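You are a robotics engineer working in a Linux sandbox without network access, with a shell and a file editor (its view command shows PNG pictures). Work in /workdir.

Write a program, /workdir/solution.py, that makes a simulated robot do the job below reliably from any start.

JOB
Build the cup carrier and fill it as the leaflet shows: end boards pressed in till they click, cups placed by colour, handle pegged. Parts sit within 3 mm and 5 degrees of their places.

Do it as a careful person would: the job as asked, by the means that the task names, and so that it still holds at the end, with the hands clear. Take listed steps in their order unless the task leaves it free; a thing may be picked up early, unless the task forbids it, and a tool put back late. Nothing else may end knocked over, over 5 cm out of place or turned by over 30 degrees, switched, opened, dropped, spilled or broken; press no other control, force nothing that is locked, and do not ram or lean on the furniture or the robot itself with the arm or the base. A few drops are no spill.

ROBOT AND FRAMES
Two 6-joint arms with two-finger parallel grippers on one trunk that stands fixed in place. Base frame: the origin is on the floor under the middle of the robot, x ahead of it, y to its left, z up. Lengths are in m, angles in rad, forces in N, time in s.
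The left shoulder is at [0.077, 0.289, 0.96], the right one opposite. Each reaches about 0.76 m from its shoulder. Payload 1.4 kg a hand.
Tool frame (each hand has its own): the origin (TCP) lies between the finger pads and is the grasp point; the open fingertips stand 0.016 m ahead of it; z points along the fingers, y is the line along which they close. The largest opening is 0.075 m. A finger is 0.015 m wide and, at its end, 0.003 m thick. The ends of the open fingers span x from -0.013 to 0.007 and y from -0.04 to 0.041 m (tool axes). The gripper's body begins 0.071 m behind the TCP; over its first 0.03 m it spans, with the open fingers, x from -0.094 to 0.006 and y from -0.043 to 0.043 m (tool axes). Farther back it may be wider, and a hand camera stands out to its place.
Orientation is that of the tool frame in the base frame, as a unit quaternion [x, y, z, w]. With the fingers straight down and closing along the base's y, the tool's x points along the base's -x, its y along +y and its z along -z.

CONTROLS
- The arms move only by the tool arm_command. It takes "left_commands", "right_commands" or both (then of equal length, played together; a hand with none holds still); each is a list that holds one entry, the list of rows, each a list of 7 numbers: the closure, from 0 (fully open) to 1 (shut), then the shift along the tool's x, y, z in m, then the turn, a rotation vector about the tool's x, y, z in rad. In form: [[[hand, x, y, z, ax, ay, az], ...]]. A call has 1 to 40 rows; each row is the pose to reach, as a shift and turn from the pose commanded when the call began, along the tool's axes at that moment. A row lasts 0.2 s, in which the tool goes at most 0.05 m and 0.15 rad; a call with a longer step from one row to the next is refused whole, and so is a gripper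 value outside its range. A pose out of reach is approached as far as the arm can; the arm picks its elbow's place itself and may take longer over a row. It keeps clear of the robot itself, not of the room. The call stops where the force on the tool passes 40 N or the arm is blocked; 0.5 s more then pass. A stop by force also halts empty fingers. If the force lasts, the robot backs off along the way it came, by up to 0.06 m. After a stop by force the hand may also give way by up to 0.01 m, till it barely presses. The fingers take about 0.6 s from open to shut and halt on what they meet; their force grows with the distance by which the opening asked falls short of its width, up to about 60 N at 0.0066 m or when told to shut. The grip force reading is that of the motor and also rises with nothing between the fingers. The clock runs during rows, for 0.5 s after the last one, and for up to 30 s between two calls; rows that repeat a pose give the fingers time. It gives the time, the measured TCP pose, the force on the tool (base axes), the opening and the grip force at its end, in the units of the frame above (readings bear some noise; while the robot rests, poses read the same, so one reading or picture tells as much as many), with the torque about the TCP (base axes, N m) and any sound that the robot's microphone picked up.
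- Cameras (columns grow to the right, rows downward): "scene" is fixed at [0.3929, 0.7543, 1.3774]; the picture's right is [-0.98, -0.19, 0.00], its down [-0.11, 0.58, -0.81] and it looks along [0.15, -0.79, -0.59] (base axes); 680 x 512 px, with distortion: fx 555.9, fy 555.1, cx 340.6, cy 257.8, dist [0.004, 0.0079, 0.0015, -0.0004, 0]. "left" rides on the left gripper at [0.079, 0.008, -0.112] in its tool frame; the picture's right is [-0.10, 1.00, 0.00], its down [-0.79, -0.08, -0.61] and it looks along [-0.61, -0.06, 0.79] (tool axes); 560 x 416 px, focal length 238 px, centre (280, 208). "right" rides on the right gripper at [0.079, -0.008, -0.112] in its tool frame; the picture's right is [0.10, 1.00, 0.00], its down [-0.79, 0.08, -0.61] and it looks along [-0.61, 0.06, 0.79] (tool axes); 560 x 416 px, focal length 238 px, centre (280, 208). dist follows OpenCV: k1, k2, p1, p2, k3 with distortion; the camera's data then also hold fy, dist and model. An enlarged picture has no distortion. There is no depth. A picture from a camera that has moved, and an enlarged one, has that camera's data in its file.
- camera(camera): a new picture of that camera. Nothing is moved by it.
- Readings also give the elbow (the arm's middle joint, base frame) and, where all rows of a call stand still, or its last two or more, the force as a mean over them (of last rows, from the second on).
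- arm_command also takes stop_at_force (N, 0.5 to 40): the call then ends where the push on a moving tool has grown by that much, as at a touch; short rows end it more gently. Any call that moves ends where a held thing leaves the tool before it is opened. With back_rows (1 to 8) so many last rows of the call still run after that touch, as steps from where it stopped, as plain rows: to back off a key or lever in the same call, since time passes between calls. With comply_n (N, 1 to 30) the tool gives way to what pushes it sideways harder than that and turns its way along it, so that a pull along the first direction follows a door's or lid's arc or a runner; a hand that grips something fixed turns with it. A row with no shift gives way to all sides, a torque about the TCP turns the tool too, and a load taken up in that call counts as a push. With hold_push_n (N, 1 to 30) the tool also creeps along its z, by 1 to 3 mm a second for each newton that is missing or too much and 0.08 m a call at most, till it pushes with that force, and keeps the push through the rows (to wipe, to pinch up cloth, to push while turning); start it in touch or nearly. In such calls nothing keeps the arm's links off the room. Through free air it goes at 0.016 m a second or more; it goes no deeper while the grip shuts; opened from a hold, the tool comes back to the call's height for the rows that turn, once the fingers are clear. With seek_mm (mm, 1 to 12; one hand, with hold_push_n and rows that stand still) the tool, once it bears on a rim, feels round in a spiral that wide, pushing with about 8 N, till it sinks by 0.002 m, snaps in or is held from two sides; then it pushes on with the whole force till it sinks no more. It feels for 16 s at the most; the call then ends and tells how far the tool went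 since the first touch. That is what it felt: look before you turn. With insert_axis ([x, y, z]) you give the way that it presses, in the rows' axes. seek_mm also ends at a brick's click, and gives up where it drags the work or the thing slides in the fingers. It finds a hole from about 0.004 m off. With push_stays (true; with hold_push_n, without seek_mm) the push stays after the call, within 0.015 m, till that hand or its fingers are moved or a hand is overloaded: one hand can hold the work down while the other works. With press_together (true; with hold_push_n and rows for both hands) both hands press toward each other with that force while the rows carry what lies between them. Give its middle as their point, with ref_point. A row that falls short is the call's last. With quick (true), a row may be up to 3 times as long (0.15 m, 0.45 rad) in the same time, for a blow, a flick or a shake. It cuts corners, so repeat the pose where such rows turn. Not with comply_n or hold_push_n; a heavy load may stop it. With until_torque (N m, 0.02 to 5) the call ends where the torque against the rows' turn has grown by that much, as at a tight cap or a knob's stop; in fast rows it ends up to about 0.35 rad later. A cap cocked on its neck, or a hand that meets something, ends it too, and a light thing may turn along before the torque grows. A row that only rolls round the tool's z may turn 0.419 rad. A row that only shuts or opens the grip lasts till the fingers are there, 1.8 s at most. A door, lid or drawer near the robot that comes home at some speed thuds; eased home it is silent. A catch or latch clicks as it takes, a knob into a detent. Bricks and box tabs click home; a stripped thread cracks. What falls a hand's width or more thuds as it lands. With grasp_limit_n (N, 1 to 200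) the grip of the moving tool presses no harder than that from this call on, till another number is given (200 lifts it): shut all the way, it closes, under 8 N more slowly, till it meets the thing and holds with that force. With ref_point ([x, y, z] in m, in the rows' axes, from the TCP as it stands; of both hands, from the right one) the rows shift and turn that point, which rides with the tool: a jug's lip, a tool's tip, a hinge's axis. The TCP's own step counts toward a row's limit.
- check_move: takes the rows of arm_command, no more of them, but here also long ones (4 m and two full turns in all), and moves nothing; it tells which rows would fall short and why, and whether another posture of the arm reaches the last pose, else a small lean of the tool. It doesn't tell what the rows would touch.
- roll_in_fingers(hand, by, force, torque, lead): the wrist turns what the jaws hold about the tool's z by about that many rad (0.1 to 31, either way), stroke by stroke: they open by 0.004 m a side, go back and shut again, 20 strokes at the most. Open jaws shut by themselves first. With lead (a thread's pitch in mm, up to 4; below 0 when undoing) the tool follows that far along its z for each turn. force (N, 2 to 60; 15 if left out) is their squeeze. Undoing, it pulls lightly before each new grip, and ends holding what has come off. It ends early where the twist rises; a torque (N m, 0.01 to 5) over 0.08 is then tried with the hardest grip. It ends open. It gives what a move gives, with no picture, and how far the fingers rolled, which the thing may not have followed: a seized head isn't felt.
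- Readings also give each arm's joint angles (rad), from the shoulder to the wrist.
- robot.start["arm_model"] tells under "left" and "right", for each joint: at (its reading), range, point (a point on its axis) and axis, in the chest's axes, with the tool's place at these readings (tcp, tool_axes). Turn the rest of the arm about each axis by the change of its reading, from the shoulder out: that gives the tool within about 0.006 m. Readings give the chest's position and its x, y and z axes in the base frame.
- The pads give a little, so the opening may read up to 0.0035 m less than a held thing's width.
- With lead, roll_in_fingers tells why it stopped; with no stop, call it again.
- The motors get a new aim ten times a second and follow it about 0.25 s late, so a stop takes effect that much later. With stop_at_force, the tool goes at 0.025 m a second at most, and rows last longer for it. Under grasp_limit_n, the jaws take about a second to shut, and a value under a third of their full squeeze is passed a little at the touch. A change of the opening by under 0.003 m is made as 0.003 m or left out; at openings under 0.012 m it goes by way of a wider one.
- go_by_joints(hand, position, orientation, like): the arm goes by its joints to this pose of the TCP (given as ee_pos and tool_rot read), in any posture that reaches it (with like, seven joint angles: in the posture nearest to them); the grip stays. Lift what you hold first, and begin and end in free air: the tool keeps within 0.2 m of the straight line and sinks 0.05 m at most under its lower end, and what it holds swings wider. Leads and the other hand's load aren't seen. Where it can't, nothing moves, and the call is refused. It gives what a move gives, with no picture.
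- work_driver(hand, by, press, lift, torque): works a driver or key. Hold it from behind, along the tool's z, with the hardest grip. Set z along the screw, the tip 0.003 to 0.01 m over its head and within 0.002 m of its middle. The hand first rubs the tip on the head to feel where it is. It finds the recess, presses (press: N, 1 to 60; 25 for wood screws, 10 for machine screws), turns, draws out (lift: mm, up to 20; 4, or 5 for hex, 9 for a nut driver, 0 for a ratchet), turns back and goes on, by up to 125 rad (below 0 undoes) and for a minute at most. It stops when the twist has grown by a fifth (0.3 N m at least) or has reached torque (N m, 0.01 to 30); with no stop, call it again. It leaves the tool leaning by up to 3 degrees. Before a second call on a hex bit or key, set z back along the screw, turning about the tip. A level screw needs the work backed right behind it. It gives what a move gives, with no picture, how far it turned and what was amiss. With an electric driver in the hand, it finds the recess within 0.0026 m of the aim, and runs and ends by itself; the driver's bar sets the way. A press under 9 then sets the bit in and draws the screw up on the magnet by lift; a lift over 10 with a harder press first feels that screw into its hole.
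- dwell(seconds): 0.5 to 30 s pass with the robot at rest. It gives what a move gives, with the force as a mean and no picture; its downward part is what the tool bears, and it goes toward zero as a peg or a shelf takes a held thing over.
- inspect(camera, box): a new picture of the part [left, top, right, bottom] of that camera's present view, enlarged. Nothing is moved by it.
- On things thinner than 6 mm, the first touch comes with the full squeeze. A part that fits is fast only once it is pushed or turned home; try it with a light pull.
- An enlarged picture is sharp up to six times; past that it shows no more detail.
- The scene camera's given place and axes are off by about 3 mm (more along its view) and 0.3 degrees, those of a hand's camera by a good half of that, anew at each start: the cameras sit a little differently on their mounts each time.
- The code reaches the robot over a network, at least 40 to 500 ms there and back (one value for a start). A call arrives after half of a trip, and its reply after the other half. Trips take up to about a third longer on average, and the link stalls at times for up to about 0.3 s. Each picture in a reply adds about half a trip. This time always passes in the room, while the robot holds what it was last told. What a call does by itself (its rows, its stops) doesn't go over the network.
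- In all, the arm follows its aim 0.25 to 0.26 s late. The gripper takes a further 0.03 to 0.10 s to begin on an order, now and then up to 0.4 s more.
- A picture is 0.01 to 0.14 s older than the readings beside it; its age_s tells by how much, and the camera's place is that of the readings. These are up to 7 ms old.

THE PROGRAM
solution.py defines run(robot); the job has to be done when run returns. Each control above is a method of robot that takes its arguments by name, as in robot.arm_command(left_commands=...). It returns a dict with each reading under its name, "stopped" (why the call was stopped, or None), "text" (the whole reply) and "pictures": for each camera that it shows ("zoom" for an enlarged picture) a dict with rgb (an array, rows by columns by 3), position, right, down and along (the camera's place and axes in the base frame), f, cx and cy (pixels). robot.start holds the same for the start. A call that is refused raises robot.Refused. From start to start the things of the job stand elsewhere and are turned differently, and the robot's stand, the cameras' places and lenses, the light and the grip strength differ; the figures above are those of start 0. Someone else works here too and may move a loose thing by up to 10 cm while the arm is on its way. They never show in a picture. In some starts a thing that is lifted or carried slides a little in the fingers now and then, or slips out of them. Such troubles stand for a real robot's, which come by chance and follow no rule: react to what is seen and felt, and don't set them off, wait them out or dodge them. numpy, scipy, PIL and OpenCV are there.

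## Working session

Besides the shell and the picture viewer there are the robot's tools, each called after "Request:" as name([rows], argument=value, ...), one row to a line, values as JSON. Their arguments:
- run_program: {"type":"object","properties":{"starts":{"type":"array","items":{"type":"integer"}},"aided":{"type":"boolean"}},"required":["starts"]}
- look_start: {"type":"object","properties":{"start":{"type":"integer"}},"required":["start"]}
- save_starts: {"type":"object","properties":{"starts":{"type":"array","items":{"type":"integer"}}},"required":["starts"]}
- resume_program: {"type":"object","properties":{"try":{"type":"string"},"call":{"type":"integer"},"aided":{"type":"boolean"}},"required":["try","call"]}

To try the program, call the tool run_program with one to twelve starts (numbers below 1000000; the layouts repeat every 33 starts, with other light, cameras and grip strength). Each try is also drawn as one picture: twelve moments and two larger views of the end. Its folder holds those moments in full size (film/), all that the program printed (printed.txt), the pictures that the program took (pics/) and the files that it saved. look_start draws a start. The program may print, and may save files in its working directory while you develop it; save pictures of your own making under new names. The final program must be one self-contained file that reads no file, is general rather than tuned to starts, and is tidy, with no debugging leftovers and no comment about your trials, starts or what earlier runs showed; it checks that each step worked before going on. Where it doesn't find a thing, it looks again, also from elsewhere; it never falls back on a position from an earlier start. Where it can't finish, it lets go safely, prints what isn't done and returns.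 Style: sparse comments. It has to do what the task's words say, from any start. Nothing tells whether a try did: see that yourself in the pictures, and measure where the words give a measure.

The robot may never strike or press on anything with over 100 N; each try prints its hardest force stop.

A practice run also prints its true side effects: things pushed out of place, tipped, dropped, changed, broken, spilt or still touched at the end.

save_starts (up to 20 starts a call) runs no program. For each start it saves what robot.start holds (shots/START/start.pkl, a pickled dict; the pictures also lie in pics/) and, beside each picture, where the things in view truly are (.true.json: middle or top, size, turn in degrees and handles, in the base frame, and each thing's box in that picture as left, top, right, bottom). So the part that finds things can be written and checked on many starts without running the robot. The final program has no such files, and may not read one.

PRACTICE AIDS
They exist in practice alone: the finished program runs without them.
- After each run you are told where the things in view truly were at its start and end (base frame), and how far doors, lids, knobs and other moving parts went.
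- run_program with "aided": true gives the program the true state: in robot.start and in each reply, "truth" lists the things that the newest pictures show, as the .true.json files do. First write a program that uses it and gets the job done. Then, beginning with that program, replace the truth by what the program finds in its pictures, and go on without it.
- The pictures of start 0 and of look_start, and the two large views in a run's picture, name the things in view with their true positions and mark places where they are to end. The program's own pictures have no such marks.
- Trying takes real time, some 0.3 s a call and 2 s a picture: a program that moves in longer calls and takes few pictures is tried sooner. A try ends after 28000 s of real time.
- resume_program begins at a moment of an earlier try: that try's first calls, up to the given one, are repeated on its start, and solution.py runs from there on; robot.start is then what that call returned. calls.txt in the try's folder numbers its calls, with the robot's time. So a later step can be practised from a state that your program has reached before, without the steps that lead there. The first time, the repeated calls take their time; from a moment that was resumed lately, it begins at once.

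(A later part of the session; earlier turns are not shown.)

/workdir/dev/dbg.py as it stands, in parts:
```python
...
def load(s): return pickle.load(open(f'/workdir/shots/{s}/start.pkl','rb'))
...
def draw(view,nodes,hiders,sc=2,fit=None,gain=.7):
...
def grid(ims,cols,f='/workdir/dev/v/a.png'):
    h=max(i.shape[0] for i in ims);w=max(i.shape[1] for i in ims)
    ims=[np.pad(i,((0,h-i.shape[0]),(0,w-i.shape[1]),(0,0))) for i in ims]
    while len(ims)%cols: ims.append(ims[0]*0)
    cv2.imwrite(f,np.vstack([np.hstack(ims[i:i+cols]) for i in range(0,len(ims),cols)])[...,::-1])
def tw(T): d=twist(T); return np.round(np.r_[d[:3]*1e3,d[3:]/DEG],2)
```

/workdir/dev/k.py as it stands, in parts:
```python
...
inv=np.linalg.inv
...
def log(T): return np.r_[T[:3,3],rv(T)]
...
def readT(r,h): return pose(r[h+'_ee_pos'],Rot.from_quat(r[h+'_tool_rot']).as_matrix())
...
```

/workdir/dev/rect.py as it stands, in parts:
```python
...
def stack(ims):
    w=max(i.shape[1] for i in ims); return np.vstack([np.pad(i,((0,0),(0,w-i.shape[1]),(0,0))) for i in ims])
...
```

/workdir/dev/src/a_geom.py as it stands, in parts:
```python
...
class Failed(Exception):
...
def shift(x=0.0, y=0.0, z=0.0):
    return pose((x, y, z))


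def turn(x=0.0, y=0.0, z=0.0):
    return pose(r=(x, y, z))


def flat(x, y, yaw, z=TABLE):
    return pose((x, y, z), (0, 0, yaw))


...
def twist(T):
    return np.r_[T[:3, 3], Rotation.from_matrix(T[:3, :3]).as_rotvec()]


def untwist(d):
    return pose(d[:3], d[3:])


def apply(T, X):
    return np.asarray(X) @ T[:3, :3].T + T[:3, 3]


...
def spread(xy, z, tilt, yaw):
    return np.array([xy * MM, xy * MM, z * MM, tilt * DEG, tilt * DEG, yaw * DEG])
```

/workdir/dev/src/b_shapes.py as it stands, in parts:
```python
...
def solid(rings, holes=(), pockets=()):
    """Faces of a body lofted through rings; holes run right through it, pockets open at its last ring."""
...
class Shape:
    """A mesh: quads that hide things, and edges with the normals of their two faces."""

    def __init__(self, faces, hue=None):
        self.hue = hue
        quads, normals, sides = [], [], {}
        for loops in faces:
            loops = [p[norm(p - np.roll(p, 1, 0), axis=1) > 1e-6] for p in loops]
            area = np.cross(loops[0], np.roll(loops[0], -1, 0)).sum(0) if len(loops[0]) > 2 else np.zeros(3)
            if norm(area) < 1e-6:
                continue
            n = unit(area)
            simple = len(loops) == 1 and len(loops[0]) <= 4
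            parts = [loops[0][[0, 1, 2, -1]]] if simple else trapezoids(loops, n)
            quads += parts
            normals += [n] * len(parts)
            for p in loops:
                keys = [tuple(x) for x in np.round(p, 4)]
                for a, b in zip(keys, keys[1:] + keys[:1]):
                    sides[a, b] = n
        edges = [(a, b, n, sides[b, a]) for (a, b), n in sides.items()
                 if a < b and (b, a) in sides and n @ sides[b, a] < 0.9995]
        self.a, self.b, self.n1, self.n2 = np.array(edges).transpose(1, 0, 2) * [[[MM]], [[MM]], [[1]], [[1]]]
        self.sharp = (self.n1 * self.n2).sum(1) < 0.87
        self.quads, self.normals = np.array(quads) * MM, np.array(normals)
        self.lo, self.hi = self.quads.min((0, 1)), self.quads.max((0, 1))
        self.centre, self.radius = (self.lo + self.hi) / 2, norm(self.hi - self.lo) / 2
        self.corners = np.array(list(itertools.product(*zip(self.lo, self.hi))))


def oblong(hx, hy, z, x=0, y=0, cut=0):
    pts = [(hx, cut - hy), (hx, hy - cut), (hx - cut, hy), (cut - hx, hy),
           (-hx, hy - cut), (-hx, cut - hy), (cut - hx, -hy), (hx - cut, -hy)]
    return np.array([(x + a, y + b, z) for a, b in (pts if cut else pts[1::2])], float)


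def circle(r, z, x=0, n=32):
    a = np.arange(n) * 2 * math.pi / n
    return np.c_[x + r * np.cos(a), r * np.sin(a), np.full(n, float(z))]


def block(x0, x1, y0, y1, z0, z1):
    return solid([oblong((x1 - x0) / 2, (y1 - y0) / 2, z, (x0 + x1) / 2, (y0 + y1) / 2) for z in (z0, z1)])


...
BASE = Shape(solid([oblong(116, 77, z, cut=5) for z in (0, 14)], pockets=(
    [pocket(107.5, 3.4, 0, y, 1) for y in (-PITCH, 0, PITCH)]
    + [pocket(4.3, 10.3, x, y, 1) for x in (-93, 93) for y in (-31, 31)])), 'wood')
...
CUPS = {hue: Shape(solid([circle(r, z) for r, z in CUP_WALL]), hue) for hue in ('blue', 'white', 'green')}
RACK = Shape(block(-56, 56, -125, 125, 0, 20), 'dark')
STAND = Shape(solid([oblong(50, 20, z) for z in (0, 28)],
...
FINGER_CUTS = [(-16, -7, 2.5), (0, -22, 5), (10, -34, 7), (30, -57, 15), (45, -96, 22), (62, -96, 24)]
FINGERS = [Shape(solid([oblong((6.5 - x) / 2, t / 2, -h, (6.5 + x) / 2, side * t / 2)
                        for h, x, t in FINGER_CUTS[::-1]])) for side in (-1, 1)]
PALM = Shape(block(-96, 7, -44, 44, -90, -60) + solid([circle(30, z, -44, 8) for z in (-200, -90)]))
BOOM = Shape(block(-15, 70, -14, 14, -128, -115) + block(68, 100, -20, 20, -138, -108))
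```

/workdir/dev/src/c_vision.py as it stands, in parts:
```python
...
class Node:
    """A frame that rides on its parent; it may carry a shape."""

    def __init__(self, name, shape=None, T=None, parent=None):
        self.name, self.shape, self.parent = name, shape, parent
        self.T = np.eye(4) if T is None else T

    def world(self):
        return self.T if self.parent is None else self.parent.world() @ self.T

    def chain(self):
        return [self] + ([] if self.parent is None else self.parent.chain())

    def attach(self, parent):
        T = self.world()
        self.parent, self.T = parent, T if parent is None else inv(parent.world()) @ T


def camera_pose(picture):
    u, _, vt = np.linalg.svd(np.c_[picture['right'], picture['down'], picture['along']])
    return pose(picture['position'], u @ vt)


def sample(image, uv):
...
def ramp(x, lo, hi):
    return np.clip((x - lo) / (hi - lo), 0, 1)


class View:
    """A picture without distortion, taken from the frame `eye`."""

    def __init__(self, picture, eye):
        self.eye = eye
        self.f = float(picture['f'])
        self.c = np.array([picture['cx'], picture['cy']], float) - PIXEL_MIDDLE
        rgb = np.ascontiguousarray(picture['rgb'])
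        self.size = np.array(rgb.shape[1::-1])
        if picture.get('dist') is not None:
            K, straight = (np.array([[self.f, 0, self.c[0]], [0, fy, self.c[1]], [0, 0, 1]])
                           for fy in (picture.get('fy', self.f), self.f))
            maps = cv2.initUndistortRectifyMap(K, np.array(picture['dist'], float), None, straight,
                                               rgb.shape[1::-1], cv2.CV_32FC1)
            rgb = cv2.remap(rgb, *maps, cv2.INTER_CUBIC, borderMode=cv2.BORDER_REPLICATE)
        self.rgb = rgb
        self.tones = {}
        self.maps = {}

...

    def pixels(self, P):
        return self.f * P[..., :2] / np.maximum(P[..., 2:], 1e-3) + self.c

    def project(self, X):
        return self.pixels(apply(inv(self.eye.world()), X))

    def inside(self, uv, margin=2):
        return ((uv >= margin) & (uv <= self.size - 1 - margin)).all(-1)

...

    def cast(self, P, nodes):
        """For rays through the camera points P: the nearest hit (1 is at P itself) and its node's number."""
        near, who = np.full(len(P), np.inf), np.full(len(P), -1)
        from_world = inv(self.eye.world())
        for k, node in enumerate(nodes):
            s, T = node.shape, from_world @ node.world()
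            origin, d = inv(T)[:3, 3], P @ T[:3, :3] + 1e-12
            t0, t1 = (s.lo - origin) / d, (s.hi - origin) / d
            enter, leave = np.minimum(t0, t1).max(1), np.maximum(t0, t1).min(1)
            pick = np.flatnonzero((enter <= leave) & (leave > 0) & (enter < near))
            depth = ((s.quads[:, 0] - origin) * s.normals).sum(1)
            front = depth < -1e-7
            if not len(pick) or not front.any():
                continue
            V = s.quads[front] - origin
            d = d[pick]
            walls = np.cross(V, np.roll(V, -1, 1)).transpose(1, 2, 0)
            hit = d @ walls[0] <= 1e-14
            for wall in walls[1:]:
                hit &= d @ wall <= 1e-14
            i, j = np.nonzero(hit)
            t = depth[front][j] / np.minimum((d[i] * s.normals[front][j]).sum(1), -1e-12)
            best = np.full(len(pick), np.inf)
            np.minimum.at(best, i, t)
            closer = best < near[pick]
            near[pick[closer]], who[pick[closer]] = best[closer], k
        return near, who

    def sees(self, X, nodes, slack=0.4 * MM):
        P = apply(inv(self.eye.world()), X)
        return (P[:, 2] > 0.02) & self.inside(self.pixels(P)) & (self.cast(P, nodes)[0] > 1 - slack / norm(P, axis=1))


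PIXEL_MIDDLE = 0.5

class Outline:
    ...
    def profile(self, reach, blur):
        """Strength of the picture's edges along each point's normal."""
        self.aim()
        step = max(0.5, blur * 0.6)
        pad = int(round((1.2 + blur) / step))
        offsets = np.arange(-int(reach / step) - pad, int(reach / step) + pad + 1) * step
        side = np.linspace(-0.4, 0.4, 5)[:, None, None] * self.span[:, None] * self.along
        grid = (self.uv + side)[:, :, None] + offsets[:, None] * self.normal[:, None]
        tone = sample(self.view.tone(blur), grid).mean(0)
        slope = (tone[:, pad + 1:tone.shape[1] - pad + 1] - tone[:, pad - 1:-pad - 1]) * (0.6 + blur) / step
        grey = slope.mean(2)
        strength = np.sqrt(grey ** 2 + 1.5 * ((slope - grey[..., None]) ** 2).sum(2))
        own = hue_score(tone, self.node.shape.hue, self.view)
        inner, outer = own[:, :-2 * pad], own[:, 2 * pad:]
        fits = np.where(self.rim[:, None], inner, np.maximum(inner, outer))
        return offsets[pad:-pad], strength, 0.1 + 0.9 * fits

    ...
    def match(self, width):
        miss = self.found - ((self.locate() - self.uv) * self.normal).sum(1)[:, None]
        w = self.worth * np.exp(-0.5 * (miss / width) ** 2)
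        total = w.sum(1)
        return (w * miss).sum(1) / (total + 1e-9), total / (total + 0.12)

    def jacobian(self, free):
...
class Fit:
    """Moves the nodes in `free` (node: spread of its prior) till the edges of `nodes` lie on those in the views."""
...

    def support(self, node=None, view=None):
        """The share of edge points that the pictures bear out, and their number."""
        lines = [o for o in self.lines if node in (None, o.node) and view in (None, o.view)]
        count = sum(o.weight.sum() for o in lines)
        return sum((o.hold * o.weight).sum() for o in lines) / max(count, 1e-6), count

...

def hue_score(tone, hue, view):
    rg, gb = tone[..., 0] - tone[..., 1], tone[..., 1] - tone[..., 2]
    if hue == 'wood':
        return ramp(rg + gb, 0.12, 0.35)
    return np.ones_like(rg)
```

View /workdir/dev/v/a.png

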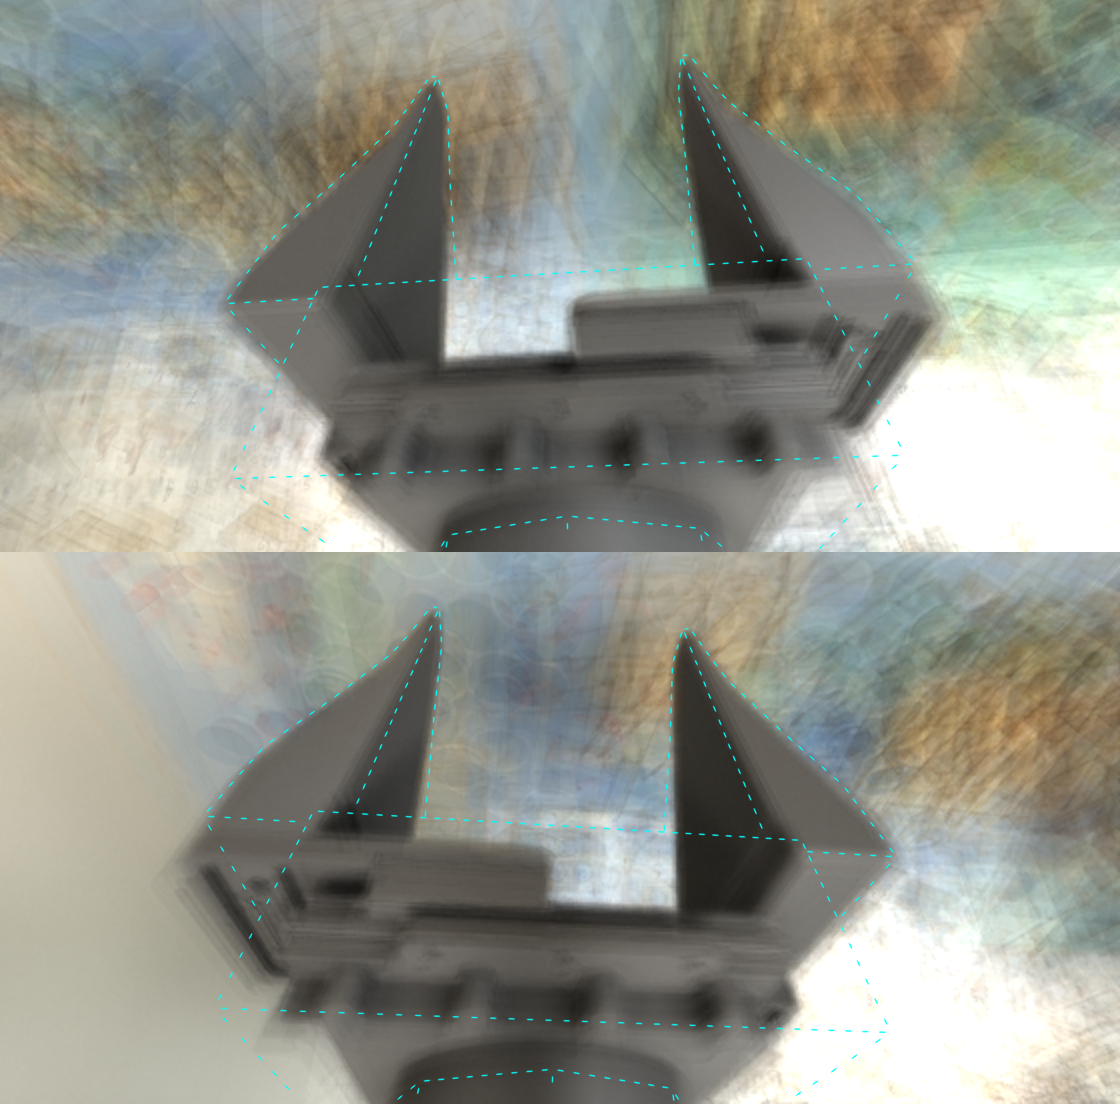

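```bash
cd /workdir/dev; python3 - <<'E'
import re
p='src/b_shapes.py';s=open(p).read()
s=s.replace("""    def __init__(self, faces, hue=None):
        self.hue = hue
""","""    def __init__(self, faces, hue=None, grain=4):
        self.hue = hue
""")
s=s.replace("""        self.corners = np.array(list(itertools.product(*zip(self.lo, self.hi))))
""","""        self.corners = np.array(list(itertools.product(*zip(self.lo, self.hi))))
        dots = np.vstack([scatter(quad, n, grain * MM) for quad, n in zip(self.quads, self.normals)])
        keep = np.unique(np.round(dots[:, :3] / (0.6 * grain * MM)), axis=0, return_index=True)[1]
        self.dots, self.facing = dots[keep, :3], dots[keep, 3:]


def scatter(quad, normal, gap):
    a, b, c, d = quad
    u = np.linspace(0, 1, int(max(norm(b - a), norm(c - d)) / gap) + 2)[:, None, None]
    v = np.linspace(0, 1, int(max(norm(d - a), norm(c - b)) / gap) + 2)[:, None]
    X = ((a + u * (b - a)) * (1 - v) + (d + u * (c - d)) * v).reshape(-1, 3)
    return np.c_[X, np.tile(normal, (len(X), 1))]
""")
s=s.replace("RACK = Shape(block(-56, 56, -125, 125, 0, 20), 'dark')","RACK = Shape(block(-56, 56, -125, 125, 0, 20))\nLEAFLET = Shape(solid([oblong(2, 150, 0, 2), oblong(2, 150, 230, 130)]), 'white', 8)")
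s=s.replace("""for h, x, t in FINGER_CUTS[::-1]])) for side in (-1, 1)]""","""for h, x, t in FINGER_CUTS[::-1]]), 'dark') for side in (-1, 1)]""")
s=s.replace("""PALM = Shape(block(-96, 7, -44, 44, -90, -60) + solid([circle(30, z, -44, 8) for z in (-200, -90)]))
BOOM = Shape(block(-15, 70, -14, 14, -128, -115) + block(68, 100, -20, 20, -138, -108))
""","""PALM = Shape(block(-96, 7, -44, 44, -90, -62) + solid([circle(32, z, -44, 8) for z in (-200, -90)]), grain=9)
BOOM = Shape(block(-15, 70, -14, 14, -128, -115) + block(66, 102, -26, 26, -140, -106), grain=9)
LIMBS = [Shape(block(-45, 45, -45, 45, -40, 300), grain=25), Shape(block(-40, 285, -40, 40, -20, 95), grain=25),
         Shape(block(-35, 35, -40, 40, -105, 35), grain=20)]
TRUNK = Shape(block(-100, 70, -70, 70, 600, 860) + block(-100, 110, -240, 240, 860, 1150), grain=20)
""")
open(p,'w').write(s)

p='src/c_vision.py';s=open(p).read()
s=s[:s.index('def hue_score')].rstrip()+'\n'
s=s.replace('''    """A frame that rides on its parent; it may carry a shape."""

    def __init__(self, name, shape=None, T=None, parent=None):
        self.name, self.shape, self.parent = name, shape, parent
''','''    """A frame that rides on its parent; it may carry a shape, and `play` is how far it may be from where it was."""

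    def __init__(self, name, shape=None, T=None, parent=None, play=None):
        self.name, self.shape, self.parent, self.play = name, shape, parent, play
''')
s=s.replace('''        self.parent, self.T = parent, T if parent is None else inv(parent.world()) @ T
''','''        self.parent, self.T = parent, T if parent is None else inv(parent.world()) @ T

    def dots(self):
        return apply(self.world(), self.shape.dots)

    def middle(self):
        return apply(self.world(), self.shape.centre)
''')
s=s.replace('''class View:
    """A picture without distortion, taken from the frame `eye`."""

    def __init__(self, picture, eye):
        self.eye = eye
''','''def hue_score(tone, hue):
    """How well tones (log colours, less that of the cloth) agree with a hue."""
    a, b, light = tone[..., 0] - tone[..., 1], tone[..., 1] - tone[..., 2], tone.mean(-1)
    if hue == 'wood':
        return ramp(a + b, 0.35, 0.58) * ramp(b - 0.35 * a, -0.05, 0.05) * ramp(a, 0, 0.1)
    if hue == 'red':
        return ramp(a - 2 * b, 0.1, 0.35) * ramp(a, 0.2, 0.4)
    if hue == 'green':
        return ramp(b - a, 0.15, 0.3) * ramp(a, 0.1, 0)
    if hue == 'blue':
        return ramp(-a - b, 0.15, 0.35)
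    if hue == 'white':
        return ramp(np.hypot(a - 0.17, b - 0.2), 0.2, 0.12) * ramp(light, -0.7, -0.4)
    if hue == 'cloth':
        return ramp(np.hypot(a, b), 0.14, 0.07)
    return ramp(light, -0.1, -0.4)


class View:
    """A hand's picture, taken from the frame `eye` past the nodes in `body`."""

    def __init__(self, picture, eye, body=(), cloth=None):
        self.eye, self.body = eye, list(body)
''')
i=s.index("        rgb = np.ascontiguousarray(picture['rgb'])");j=s.index("    def pixels(self, P)")
s=s[:i]+'''        self.rgb = np.ascontiguousarray(picture['rgb'])
        self.size = np.array(self.rgb.shape[1::-1])
        self.cloth = self.commonest_tone() if cloth is None else cloth
        self.tones = {}

    def commonest_tone(self):
        spots = np.mgrid[0.3:0.7:0.005, -0.45:0.45:0.005, TABLE:TABLE + 1].reshape(3, -1).T
        tone = np.log(sample(cv2.blur(self.rgb, (5, 5)), self.project(spots[self.sees(spots, [])])) + 14.0)
        chroma = np.diff(tone)
        near = norm(chroma[::20, None] - chroma, axis=2) < 0.04
        return np.median(tone[near[near.sum(1).argmax()]], 0).astype(np.float32)

    def tone(self, blur):
        if blur not in self.tones:
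            self.tones[blur] = np.log(cv2.GaussianBlur(self.rgb.astype(np.float32), (0, 0), blur) + 14) - self.cloth
        return self.tones[blur]

    def freeze(self):
        """Cuts the view loose from its hand, which may then move on."""
        self.eye = Node('eye', T=self.eye.world())
        self.body = [Node(n.name, n.shape, inv(self.eye.T) @ n.world(), self.eye) for n in self.body]
        return self

    def cover(self, nodes):
        """The pixels that the nodes or the robot take up."""
        mask = np.zeros(self.rgb.shape[:2], np.uint8)
        for node in [*nodes, *self.body]:
            P = apply(inv(self.eye.world()) @ node.world(), node.shape.quads)
            for quad in np.round(self.pixels(P[P[..., 2].min(1) > 0.01])).astype(np.int32):
                cv2.fillConvexPoly(mask, quad, 1)
        return cv2.dilate(mask, np.ones((5, 5), np.uint8))

'''+s[j:]
s=s.replace("(self.cast(P, nodes)[0] > 1 - slack / norm(P, axis=1))","(self.cast(P, nodes)[0] > 1 - slack / norm(P, axis=1))")
i=s.index("    def cast(self, P, nodes)");j=s.index("PIXEL_MIDDLE = 0.5")
s=s[:i]+'''    def sees(self, X, hiders, slack=0.4 * MM):
        from_world = inv(self.eye.world())
        P = apply(from_world, X)
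        seen = (P[:, 2] > 0.02) & self.inside(self.pixels(P))
        reach = 1 - slack / norm(P, axis=1)
        for node in [*self.body, *hiders]:
            pick = np.flatnonzero(seen)
            if not len(pick):
                break
            s, T = node.shape, from_world @ node.world()
            origin, d = inv(T)[:3, 3], P[pick] @ T[:3, :3] + 1e-12
            t0, t1 = (s.lo - origin) / d, (s.hi - origin) / d
            enter, leave = np.minimum(t0, t1).max(1), np.maximum(t0, t1).min(1)
            near = (enter <= leave) & (leave > 0) & (enter < reach[pick])
            if not near.any():
                continue
            pick, d = pick[near], d[near]
            depth = ((s.quads[:, 0] - origin) * s.normals).sum(1)
            front = depth < -1e-7
            V = s.quads[front] - origin
            walls = np.cross(V, np.roll(V, -1, 1)).transpose(1, 2, 0)
            i, j = np.nonzero(np.logical_and.reduce([d @ wall <= 1e-14 for wall in walls]))
            t = depth[front][j] / np.minimum((d[i] * s.normals[front][j]).sum(1), -1e-12)
            seen[pick[i[t < reach[pick[i]]]]] = False
        return seen

    def shows(self, node, hiders):
        """The area, in pixels, over which the node should show, and the part of it that has its hue."""
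        T, s = node.world(), node.shape
        step = len(s.dots) // 400 + 1
        X = apply(T, s.dots[::step] + 0.5 * MM * s.facing[::step])
        sight = self.eye.world()[:3, 3] - X
        area = (sight * (s.facing[::step] @ T[:3, :3].T)).sum(1) / norm(sight, axis=1) ** 3
        area = np.maximum(area, 0) * self.sees(X, hiders) * step * (3.5 * MM * self.f) ** 2
        return area.sum(), area @ hue_score(sample(self.tone(0.7), self.project(X)), s.hue)


'''+s[j:]
s=s.replace("hue_score(tone, self.node.shape.hue, self.view)","hue_score(tone, self.node.shape.hue)")
open(p,'w').write(s)
E
cat > src/e_find.py <<'E'
# ---------------------------------------------------------------- finding things on the table

CELL = 2 * MM
CORNER = np.array([0.1, -0.76])
SPOTS = CORNER + CELL * np.stack(np.mgrid[:450, :760], -1)


def overhead(views, hue, z, known):
    """A map of the level z: 1 where the views show the hue, -1 where they show another, 0 where unseen."""
    total, weight = np.zeros((2,) + SPOTS.shape[:2], np.float32)
    for view in views:
        T = inv(view.eye.world())
        P = (SPOTS @ T[:3, :2].T + (T[:3, 2] * z + T[:3, 3])).astype(np.float32)
        uv = view.pixels(P).astype(np.float32)
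        free = 1 - view.cover(known).astype(np.float32)
        score = (2 * hue_score(view.tone(0.7), hue) - 1) * free
        w = (P[..., 2] > 0.05) * (0.4 / norm(P, axis=-1)) ** 3
        total += w * cv2.remap(score.astype(np.float32), uv, None, cv2.INTER_LINEAR)
        weight += w * cv2.remap(free, uv, None, cv2.INTER_LINEAR)
    return total / (weight + 0.02)


def table_bounds(views):
    cloth = cv2.morphologyEx((overhead(views, 'cloth', TABLE, []) > 0.3).astype(np.uint8), cv2.MORPH_OPEN,
                             np.ones((7, 7), np.uint8))
    labels, count = ndimage.label(cloth)
    sizes = np.bincount(labels.ravel())[1:]
    if not count:
        raise Failed('the table is not in sight')
    spots = SPOTS[np.isin(labels, 1 + np.flatnonzero(sizes > 0.3 * sizes.max()))]
    return np.percentile(spots, [0.2, 99.8], axis=0)


def footprint(root, nodes):
    quads = np.vstack([apply(inv(root.world()) @ n.world(), n.shape.quads) for n in nodes])[..., 1::-1] / CELL
    half = int(norm(quads, axis=-1).max()) + 7
    inner = np.zeros((2 * half + 1,) * 2, np.uint8)
    for quad in np.round((quads + half) * 16).astype(np.int32):
        cv2.fillConvexPoly(inner, quad, 1, shift=4)
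    inner = ndimage.binary_fill_holes(inner)
    away = ndimage.distance_transform_edt(~inner)
    ring = (away > 1) & (away < 5.5)
    return (inner / inner.sum() - 0.7 * ring / ring.sum()).astype(np.float32), half


def likely_places(seen, root, nodes, period, bounds, count):
    """Poses on the table at which the nodes' footprint stands out best in a map."""
    template, half = footprint(root, nodes)
    best, yaws = np.full((2,) + seen.shape, -1, np.float32)
    for yaw in np.arange(0, period + 1e-6, min(2.5 / half, 0.26)):
        M = cv2.getRotationMatrix2D((half, half), yaw / DEG, 1)
        score = cv2.filter2D(seen, -1, cv2.warpAffine(template, M, template.shape), borderType=cv2.BORDER_CONSTANT)
        yaws[score > best] = yaw
        best = np.maximum(best, score)
    best[((SPOTS < bounds[0]) | (SPOTS > bounds[1])).any(-1)] = -1
    places = []
    while len(places) < count and best.max() > 0.4:
        k = np.unravel_index(best.argmax(), best.shape)
        places.append(flat(*SPOTS[k], yaws[k]))
        best[norm(SPOTS - SPOTS[k], axis=-1) < 0.014] = -1
    return places


def evidence(views, nodes, hiders, fit):
    """From 0 to 1: how well edges and hues bear the nodes out."""
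    area, hue = np.sum([v.shows(n, hiders) for v in views for n in nodes], 0)
    share, count = fit.support(nodes)
    return share * min(1, 1.25 * hue / (area + 1e-6)) * count / (count + 2)


def best_views(views, nodes, hiders, count):
    return sorted(views, key=lambda v: -sum(v.shows(n, hiders)[0] for n in nodes))[:count]


def search(views, root, nodes, known, bounds, level, period, play=spread(8, 0, 0, 5), count=5):
    """Puts `root` where the views show its nodes best, and tells the evidence for that."""
    seen = overhead(views, nodes[0].shape.hue, TABLE + level, known)
    places = likely_places(seen, root, nodes, period, bounds, count)
    if period > math.pi and len(nodes) == 1:
        places += [T @ turn(z=math.pi) for T in places]
    best = 0.0, root.T
    for root.T in places:
        chosen = best_views(views, nodes, known + nodes, 4)
        fit = Fit(chosen, nodes, known + nodes, {root: play})
        best = max(best, (evidence(chosen, nodes, known + nodes, fit), root.T), key=lambda b: b[0])
    root.T = best[1]
    return best[0]
E
python3 - <<'E'
p='/workdir/dev/src/c_vision.py';s=open(p).read()
s=s.replace('''    def support(self, node=None, view=None):
        """The share of edge points that the pictures bear out, and their number."""
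        lines = [o for o in self.lines if node in (None, o.node) and view in (None, o.view)]
''','''    def support(self, nodes, view=None):
        """The share of the nodes' edge points that the pictures bear out, and their number."""
        lines = [o for o in self.lines if o.node in nodes and view in (None, o.view)]
''')
open(p,'w').write(s)
E
cat > t7.py <<'E'
from dbg import *
import k
ALL=np.array([[.1,-.7],[.95,.7]])
for s in (21,28,3):
    st,out=pickle.load(open(f'../runs/011_start{s}/z.pkl','rb'))
    print([ (t['centre'],t['yaw']) for t in st['truth'] if t['name']=='carrier base'][0])
    for o in out[:14]:
        h=o['h'];tool=Node('t',T=k.readT(o['r'],h))
        N=[Node('f',FINGERS[i],shift(y=q*.0375),tool) for i,q in enumerate((-1,1))]+[Node('p',PALM,parent=tool)]
        v=View(o['p'],Node('e',T=camera_pose(o['p'])),N);b=Node('b',BASE)
        t=time.time();e=search([v],b,[b],[],ALL,.014,math.pi,spread(15,15,4,5),3);print(s,h,round(e,2),tw(b.T),round(time.time()-t,1),np.diff(v.cloth))
E
python3 t7.py
```

```text
([0.55, 0.009, 0.737], -15.0)
21 left 0.87 [557.62 -19.87 747.16  -3.5    3.98 163.68] 1.9 [0.1206 0.0974]
21 left 0.86 [565.28 -11.91 749.33  -4.95   2.98 163.54] 1.8 [0.1178 0.1054]
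21 left 0.8 [578.14  -7.35 735.93  -0.04   1.62 161.19] 1.8 [0.1151 0.1032]
21 left 0.85 [560.77   1.35 740.38  -5.23   0.4  163.77] 1.8 [0.1206 0.0974]
21 left 0.86 [559.34 -12.42 748.26  -5.87   2.6  163.6 ] 1.8 [0.1066 0.0963]
21 left 0.86 [559.51 -11.31 752.03  -5.2    2.27 163.3 ] 1.8 [0.1151 0.1032]
21 left 0.87 [565.17  12.29 743.8   -6.08  -2.45 163.68] 1.8 [0.1252 0.1006]
21 right 0.85 [540.71  -2.61 716.03   4.18   1.05 163.78] 1.9 [0.1178 0.1252]
21 right 0.83 [540.73   4.58 720.5    3.87   0.17 164.17] 1.8 [0.1163 0.1259]
21 right 0.85 [548.21  21.02 726.7    4.22  -2.31 164.86] 1.9 [0.1243 0.1221]
21 right 0.86 [550.8   12.5  728.04   3.7   -1.14 163.46] 1.8 [0.1148 0.1138]
21 right 0.87 [540.93   7.7  724.44   4.33  -0.14 163.66] 1.8 [0.1105 0.0995]
21 right 0.86 [540.6    7.65 717.64   4.31  -0.34 164.27] 1.8 [0.1256 0.1165]
21 right 0.83 [550.75  22.81 734.67   3.77  -1.61 163.79] 1.8 [0.1164 0.1141]
([0.396, 0.052, 0.737], -171.0)
28 left 0.85 [411.19  36.35 737.1   -1.51  -3.49   7.16] 1.8 [0.0863 0.0562]
28 left 0.79 [418.19  45.87 735.92  -0.41  -3.41   8.01] 1.8 [0.0846 0.0612]
28 left 0.74 [409.5   64.39 728.84   2.31  -2.4    7.81] 1.8 [0.0903 0.0627]
28 left 0.79 [400.25  63.71 723.58   1.88  -3.12   7.08] 1.8 [0.082  0.0611]
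28 left 0.84 [410.64  48.07 729.25   0.23  -3.53   6.33] 1.8 [0.0762 0.0536]
28 left 0.85 [410.46  44.55 737.4   -0.    -3.92   7.36] 1.8 [0.0937 0.0706]
28 left 0.81 [404.47  74.15 718.79   2.98  -3.59   7.18] 1.8 [0.0815 0.0673]
28 right 0.85 [387.7   55.49 733.27   1.5    2.36   7.78] 1.9 [0.0728 0.0513]
28 right 0.83 [388.18  61.3  735.92   2.45   2.46   8.56] 2.0 [0.0755 0.0531]
28 right 0.0 [0. 0. 0. 0. 0. 0.] 1.7 [0.0834 0.0488]
28 right 0.8 [404.69  67.18 742.96   2.64   1.01   7.17] 1.9 [0.0639 0.0404]
28 right 0.86 [389.77  65.18 740.87   2.84   2.14   7.57] 1.8 [0.0741 0.0437]
28 right 0.0 [0. 0. 0. 0. 0. 0.] 2.0 [0.0718 0.0577]
28 right 0.75 [409.35  79.9  727.33 -12.42  -2.18   5.17] 1.8 [0.0734 0.0517]
([0.516, -0.051, 0.737], 10.0)
3 left 0.85 [510.44 -60.96 728.31  -0.85   0.39   7.42] 1.8 [0.1476 0.1372]
3 left 0.83 [514.05 -51.25 728.95  -0.05  -0.22   7.8 ] 2.0 [0.1525 0.1323]
3 left 0.84 [506.85 -51.46 722.13   0.49   0.45   7.41] 1.9 [0.1472 0.1375]
3 left 0.85 [499.95 -59.25 727.81  -0.18   0.21   7.98] 1.8 [0.1446 0.1347]
3 left 0.86 [503.1  -62.61 732.73  -0.65   0.38   7.18] 1.8 [0.1375 0.1208]
3 left 0.86 [510.89 -56.4  726.9   -1.27   0.59   7.12] 1.8 [0.1461 0.1274]
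3 left 0.86 [509.3  -58.16 726.07   1.63  -0.87   8.17] 1.7 [0.1472 0.1375]
3 right 0.85 [501.05 -61.08 718.71  -2.28   3.8   14.46] 1.7 [0.1366 0.1388]
3 right 0.59 [542.6  157.44 693.27 -12.92   2.78  10.7 ] 1.7 [0.1363 0.1457]
3 right 0.76 [471.6  -68.41 712.05  -3.56   2.59  13.09] 1.7 [0.1335 0.1452]
3 right 0.81 [469.6  -40.65 712.31   0.01   4.51  14.34] 1.7 [0.1245 0.1481]
3 right 0.84 [487.19 -48.03 714.77  -0.7    3.28  14.54] 1.7 [0.1245 0.1481]
3 right 0.84 [496.42 -59.15 712.11  -2.76   3.34  14.29] 1.7 [0.135  0.1466]
3 right 0.81 [483.96 -41.64 713.56  -0.58   3.4   14.47] 1.7 [0.1306 0.1424]
```

```bash
cd /workdir/dev; cat > sf.py <<'E'
from dbg import *
from scipy.spatial import cKDTree
def shapefit(make,p,cases,iters=3,sig=2.0,stages=None,verbose=True):
    """make(params)->{key:Shape}; cases: (views,nodes,hiders,free); nodes carry .key; p: dict of params"""
    stages=stages or FINE
    names=list(p);p0=dict(p);pri=[{n:n.T.copy() for n in c[3]} for c in cases]
    for it in range(iters):
        S=make(p);D={}
        for j,nm in enumerate(names):
            S2=make({**p,nm:p[nm]+.02})
            for key,s in S.items():
                s2=S2[key];E=np.r_[np.c_[s2.a,s2.b],np.c_[s2.b,s2.a]];d,i=cKDTree(E).query(np.c_[s.a,s.b])
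                D[key,j]=np.where((d<2e-4)[:,None],(E[i]-np.c_[s.a,s.b])/.02,0)
        H=np.eye(len(names))/sig**2;g=-H@np.array([p[n]-p0[n] for n in names]);sup=[]
        for (views,nodes,hiders,free),pr in zip(cases,pri):
            for n in [*nodes,*hiders]:
                if getattr(n,'key',None) in S:n.shape=S[n.key]
            f=Fit(views,nodes,hiders,free,stages,pr,gap=6)
            if not f.lines: continue
            sup.append(f.support(nodes)[0]);JJ=[];MM_=[];WW=[]
            for o in f.lines:
                miss,w=o.match(.8);J=o.jacobian(f.order);Js=np.zeros((len(miss),len(names)));key=getattr(o.node,'key',None)
                if key in S:
                    s=o.node.shape;t=(norm(o.X-s.a[o.edge],axis=1)/norm(s.b-s.a,axis=1)[o.edge])[:,None]
                    grad=np.c_[o.normal,-(o.normal*o.P[:,:2]).sum(1)/o.P[:,2]]*(o.view.f/o.P[:,2:])@(inv(o.view.eye.world())@o.node.world())[:3,:3]
                    for j in range(len(names)):
                        d=D[key,j][o.edge];Js[:,j]=(grad*(d[:,:3]*(1-t)+d[:,3:]*t)).sum(1)
                JJ.append(np.c_[Js,J]);MM_.append(miss);WW.append(w*o.weight/2.5)
            J,m,w=np.vstack(JJ),np.hstack(MM_),np.hstack(WW);A=J.T@(J*w[:,None]);b=J.T@(w*m);k=len(names)
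            if f.order:
                st=np.concatenate([np.maximum(free[n],1e-6)**-2. for n in f.order]);off=np.concatenate([twist(inv(pr[n])@n.T) for n in f.order])
                C=np.linalg.solve(A[k:,k:]+np.diag(st),np.c_[A[k:,:k],b[k:]-st*off]);H+=A[:k,:k]-A[:k,k:]@C[:,:k];g+=b[:k]-A[:k,k:]@C[:,k]
            else: H+=A;g+=b
        d=np.clip(1.3*np.linalg.solve(H,g),-2*sig,2*sig);p={n:p[n]+x for n,x in zip(names,d)}
        if verbose and (it in(0,iters-1)):print('sup %.3f'%np.mean(sup),{n:round(float(v),2) for n,v in p.items()})
    print('  sd',dict(zip(names,np.sqrt(np.diag(np.linalg.inv(H))).round(2).tolist())))
    return p
E
cat > t8.py <<'E'
from sf import *
import k
def make(p):
    cuts=[(p['h0'],p['x0'],p['t0']),(0,p['x1'],p['t1']),(10,p['x2'],p['t2']),(30,p['x3'],p['t3']),(45,-96,p['t4']),(62,-96,p['t5'])]
    return {s:Shape(solid([oblong((p['f']-x)/2,t/2,-h,(p['f']+x)/2,s*(t/2+p['y'])) for h,x,t in cuts[::-1]]),'dark') for s in(-1,1)}
p=dict(h0=-16,x0=-7,t0=2.5,x1=-22,t1=5,x2=-34,t2=7,x3=-57,t3=15,t4=22,t5=24,f=6.5,y=0)
cases=[]
for s in (1,0,3,5,12,14,15,16,21,28):
    st,out=pickle.load(open(f'../runs/011_start{s}/z.pkl','rb'))
    for h in('left','right'):
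        O=[o for o in out[:14] if o['h']==h];tool=Node('t');w=O[0]['r'][h+'_grip_width']
        m=Node('m',T=shift(z=.01),parent=tool)
        eye=Node('e',T=inv(m.T)@untwist(np.mean([twist(inv(k.readT(o['r'],h))@camera_pose(o['p'])) for o in O],0)),parent=m)
        N=[Node('f',FINGERS[i],shift(y=q*w/2),tool) for i,q in enumerate((-1,1))];N[0].key=-1;N[1].key=1
        cl=View(O[0]['p'],Node('e',T=camera_pose(O[0]['p']))).cloth
        cases.append(([View(o['p'],eye,cloth=cl) for o in O[:4]],N,N+[Node('p',PALM,parent=tool)],{m:np.array([.002]*3+[.003]*3)}))
p=shapefit(make,p,cases,4)
M=np.array([tw(list(c[3])[0].T)-[0,0,10,0,0,0] for c in cases]);print(M.mean(0),M.std(0))
ims=[]
for c in cases[:4]:
    f=Fit(c[0],c[1],c[2],c[3],FINE);ims.append(draw(c[0][0],0,0,3,f)[450:950,250:1400])
grid(ims,1)
E
python3 t8.py
```

```text
sup 0.615 {'h0': -18.0, 'x0': -7.71, 't0': 2.3, 'x1': -22.19, 't1': 5.67, 'x2': -38.0, 't2': 7.63, 'x3': -61.0, 't3': 16.01, 't4': 22.75, 't5': 24.57, 'f': 4.37, 'y': 1.34}
sup 0.676 {'h0': -20.05, 'x0': -9.05, 't0': 2.11, 'x1': -25.76, 't1': 5.67, 'x2': -29.92, 't2': 7.96, 'x3': -61.29, 't3': 16.39, 't4': 23.07, 't5': 24.45, 'f': 3.56, 'y': 1.96}
  sd {'h0': 0.4, 'x0': 0.61, 't0': 0.12, 'x1': 0.73, 't1': 0.11, 'x2': 0.85, 't2': 0.14, 'x3': 1.49, 't3': 0.16, 't4': 0.13, 't5': 0.12, 'f': 0.46, 'y': 0.18}
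[ 0.3935 -0.053   0.895   0.03   -0.034  -0.057 ] [1.4617 1.0868 2.0011 0.1316 0.0721 0.1323]
```

View /workdir/dev/v/a.png

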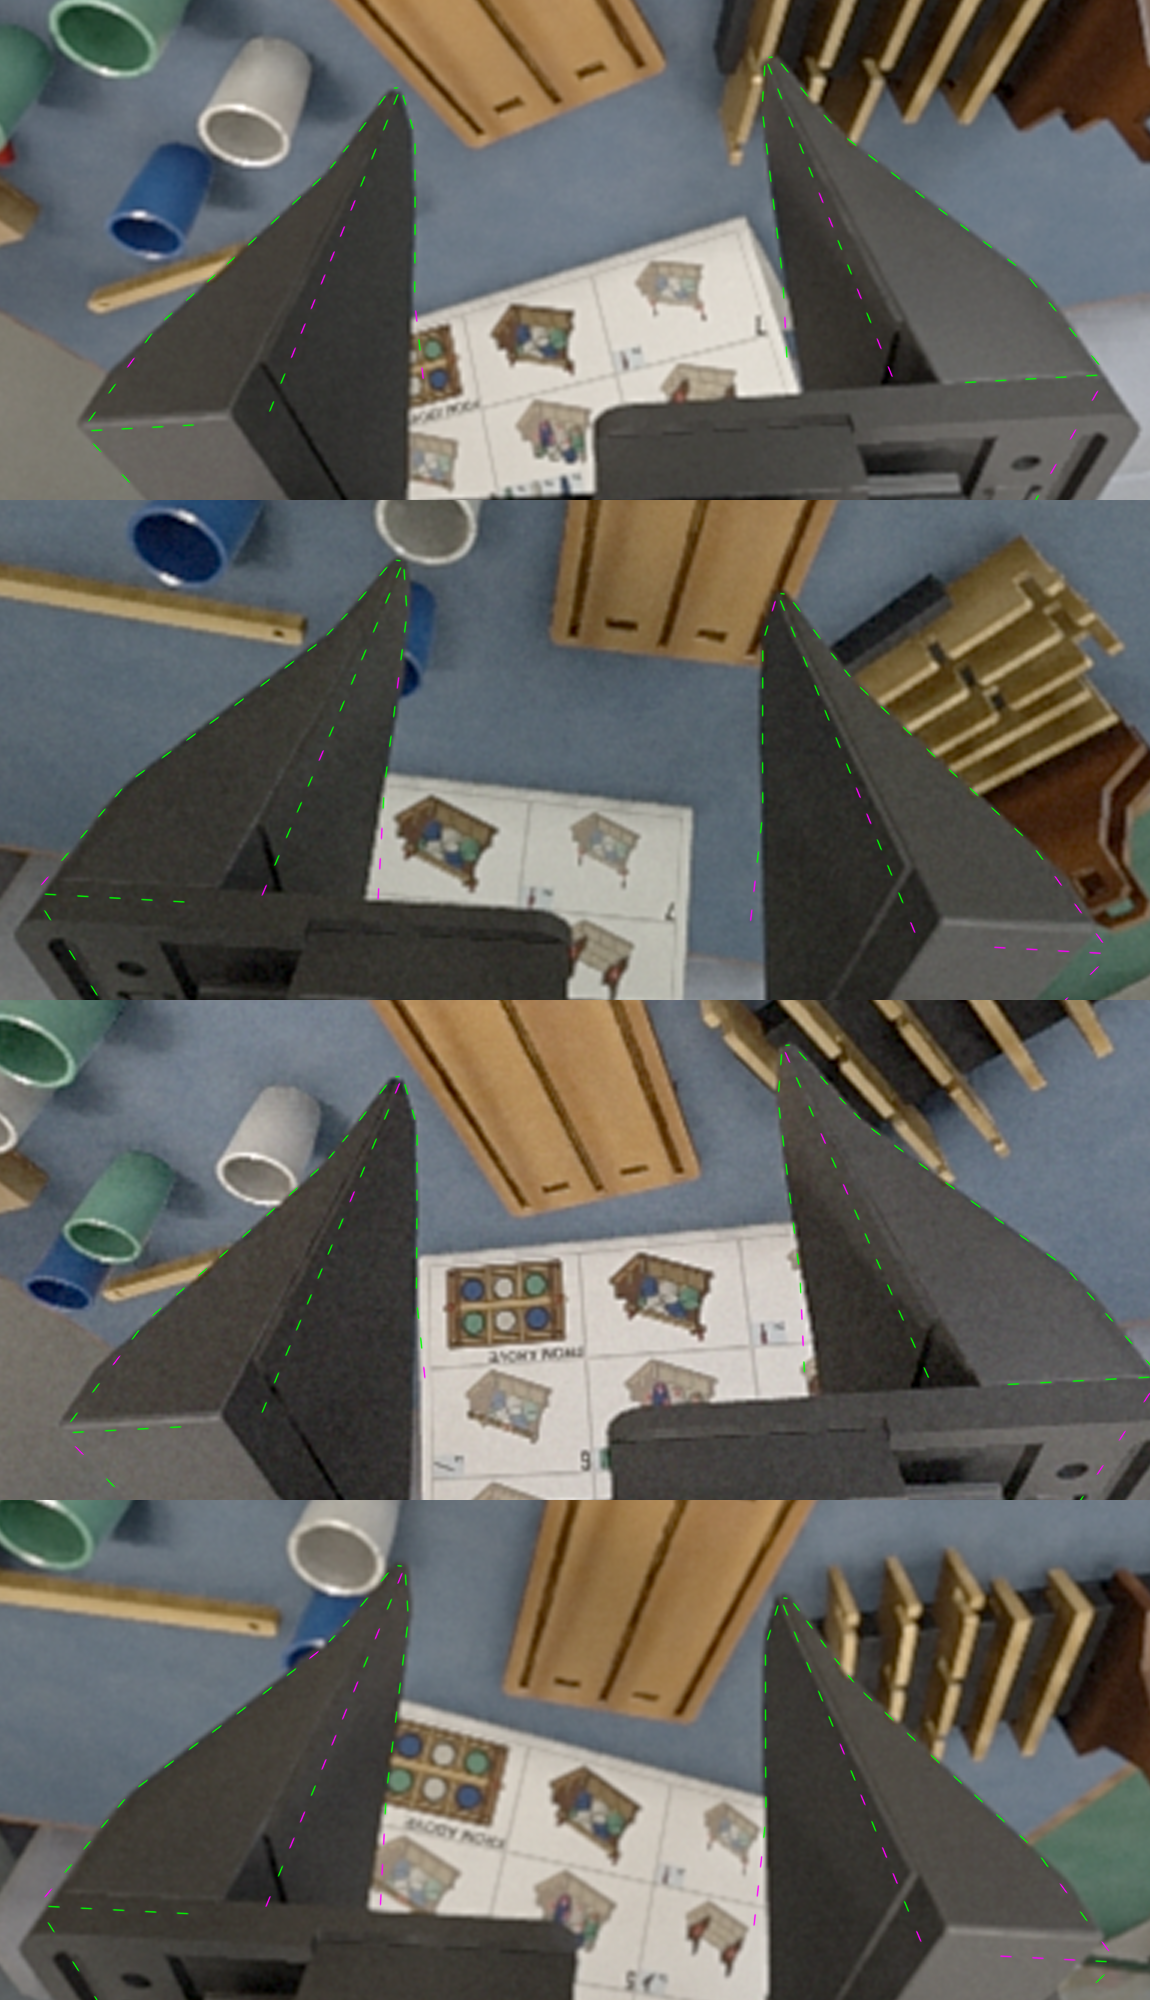

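```bash
cd /workdir/dev; python3 - <<'E'
s=open('t8.py').read()
i=s.index('def make');j=s.index('cases=[]')
s=s[:i]+'''def make(p):
    cuts=[(-16,p['x0'],p['t0']),(-8,p['xa'],p['ta']),(0,p['x1'],p['t1']),(10,p['x2'],p['t2']),(30,p['x3'],p['t3']),(45,p['x4'],p['t4']),(62,-96,p['t5'])]
    S={s:Shape(solid([oblong((6.5-x)/2,t/2,-h,(6.5+x)/2,s*(t/2)) for h,x,t in cuts[::-1]]),'dark') for s in(-1,1)}
    for x in S.values(): x.sharp[:]=False
    return S
p=dict(x0=-7,t0=2.5,xa=-14.5,ta=3.8,x1=-22,t1=5,x2=-34,t2=7,x3=-57,t3=15,x4=-80,t4=22,t5=24)
'''+s[j:s.index('ims=[]')]
open('t8.py','w').write(s+'''
for c in cases[:3]:
    m=list(c[3])[0];T0=shift(z=.01)
    for v in c[0]:
        m.T=T0.copy();f=Fit([v],c[1],c[2],{m:np.array([.002]*3+[.001]*3)},FINE);print(tw(m.T),round(f.support(c[1])[0],2))
''')
E
python3 t8.py
```

```text
sup 0.640 {'x0': -3.88, 't0': 2.37, 'xa': -11.27, 'ta': 3.93, 'x1': -18.0, 't1': 5.44, 'x2': -33.17, 't2': 7.15, 'x3': -57.44, 't3': 15.38, 'x4': -80.0, 't4': 22.18, 't5': 23.89}
sup 0.708 {'x0': -4.06, 't0': 2.49, 'xa': -11.31, 'ta': 4.01, 'x1': -18.32, 't1': 5.42, 'x2': -22.79, 't2': 7.28, 'x3': -60.71, 't3': 15.52, 'x4': -80.0, 't4': 22.31, 't5': 23.82}
  sd {'x0': 0.54, 't0': 0.23, 'xa': 0.41, 'ta': 0.16, 'x1': 0.37, 't1': 0.13, 'x2': 0.42, 't2': 0.13, 'x3': 1.18, 't3': 0.13, 'x4': 2.0, 't4': 0.12, 't5': 0.12}
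[ 0.4375 -0.034   2.5335  0.0195 -0.028  -0.013 ] [1.327  0.9378 1.5814 0.0918 0.0509 0.0585]
[ 0.07  1.78 12.43  0.01 -0.   -0.  ] 0.69
[ 0.21  1.83 12.45  0.01 -0.   -0.  ] 0.7
[ 0.35  1.77 12.36  0.   -0.   -0.  ] 0.71
[ 0.26  1.85 11.23  0.   -0.   -0.  ] 0.67
[-0.28  0.   11.07  0.    0.   -0.  ] 0.68
[ 0.06  0.12 11.13  0.   -0.   -0.  ] 0.69
[-0.01  0.22 11.12  0.01 -0.   -0.  ] 0.69
[-0.19  0.21 11.09  0.01 -0.   -0.  ] 0.71
[-2.84 -0.6  12.1  -0.   -0.    0.  ] 0.71
[-2.72 -0.51 12.27 -0.    0.    0.  ] 0.66
[-2.56 -0.69 11.93  0.    0.   -0.  ] 0.69
[-2.31 -0.8  10.52  0.01 -0.   -0.01] 0.67
```

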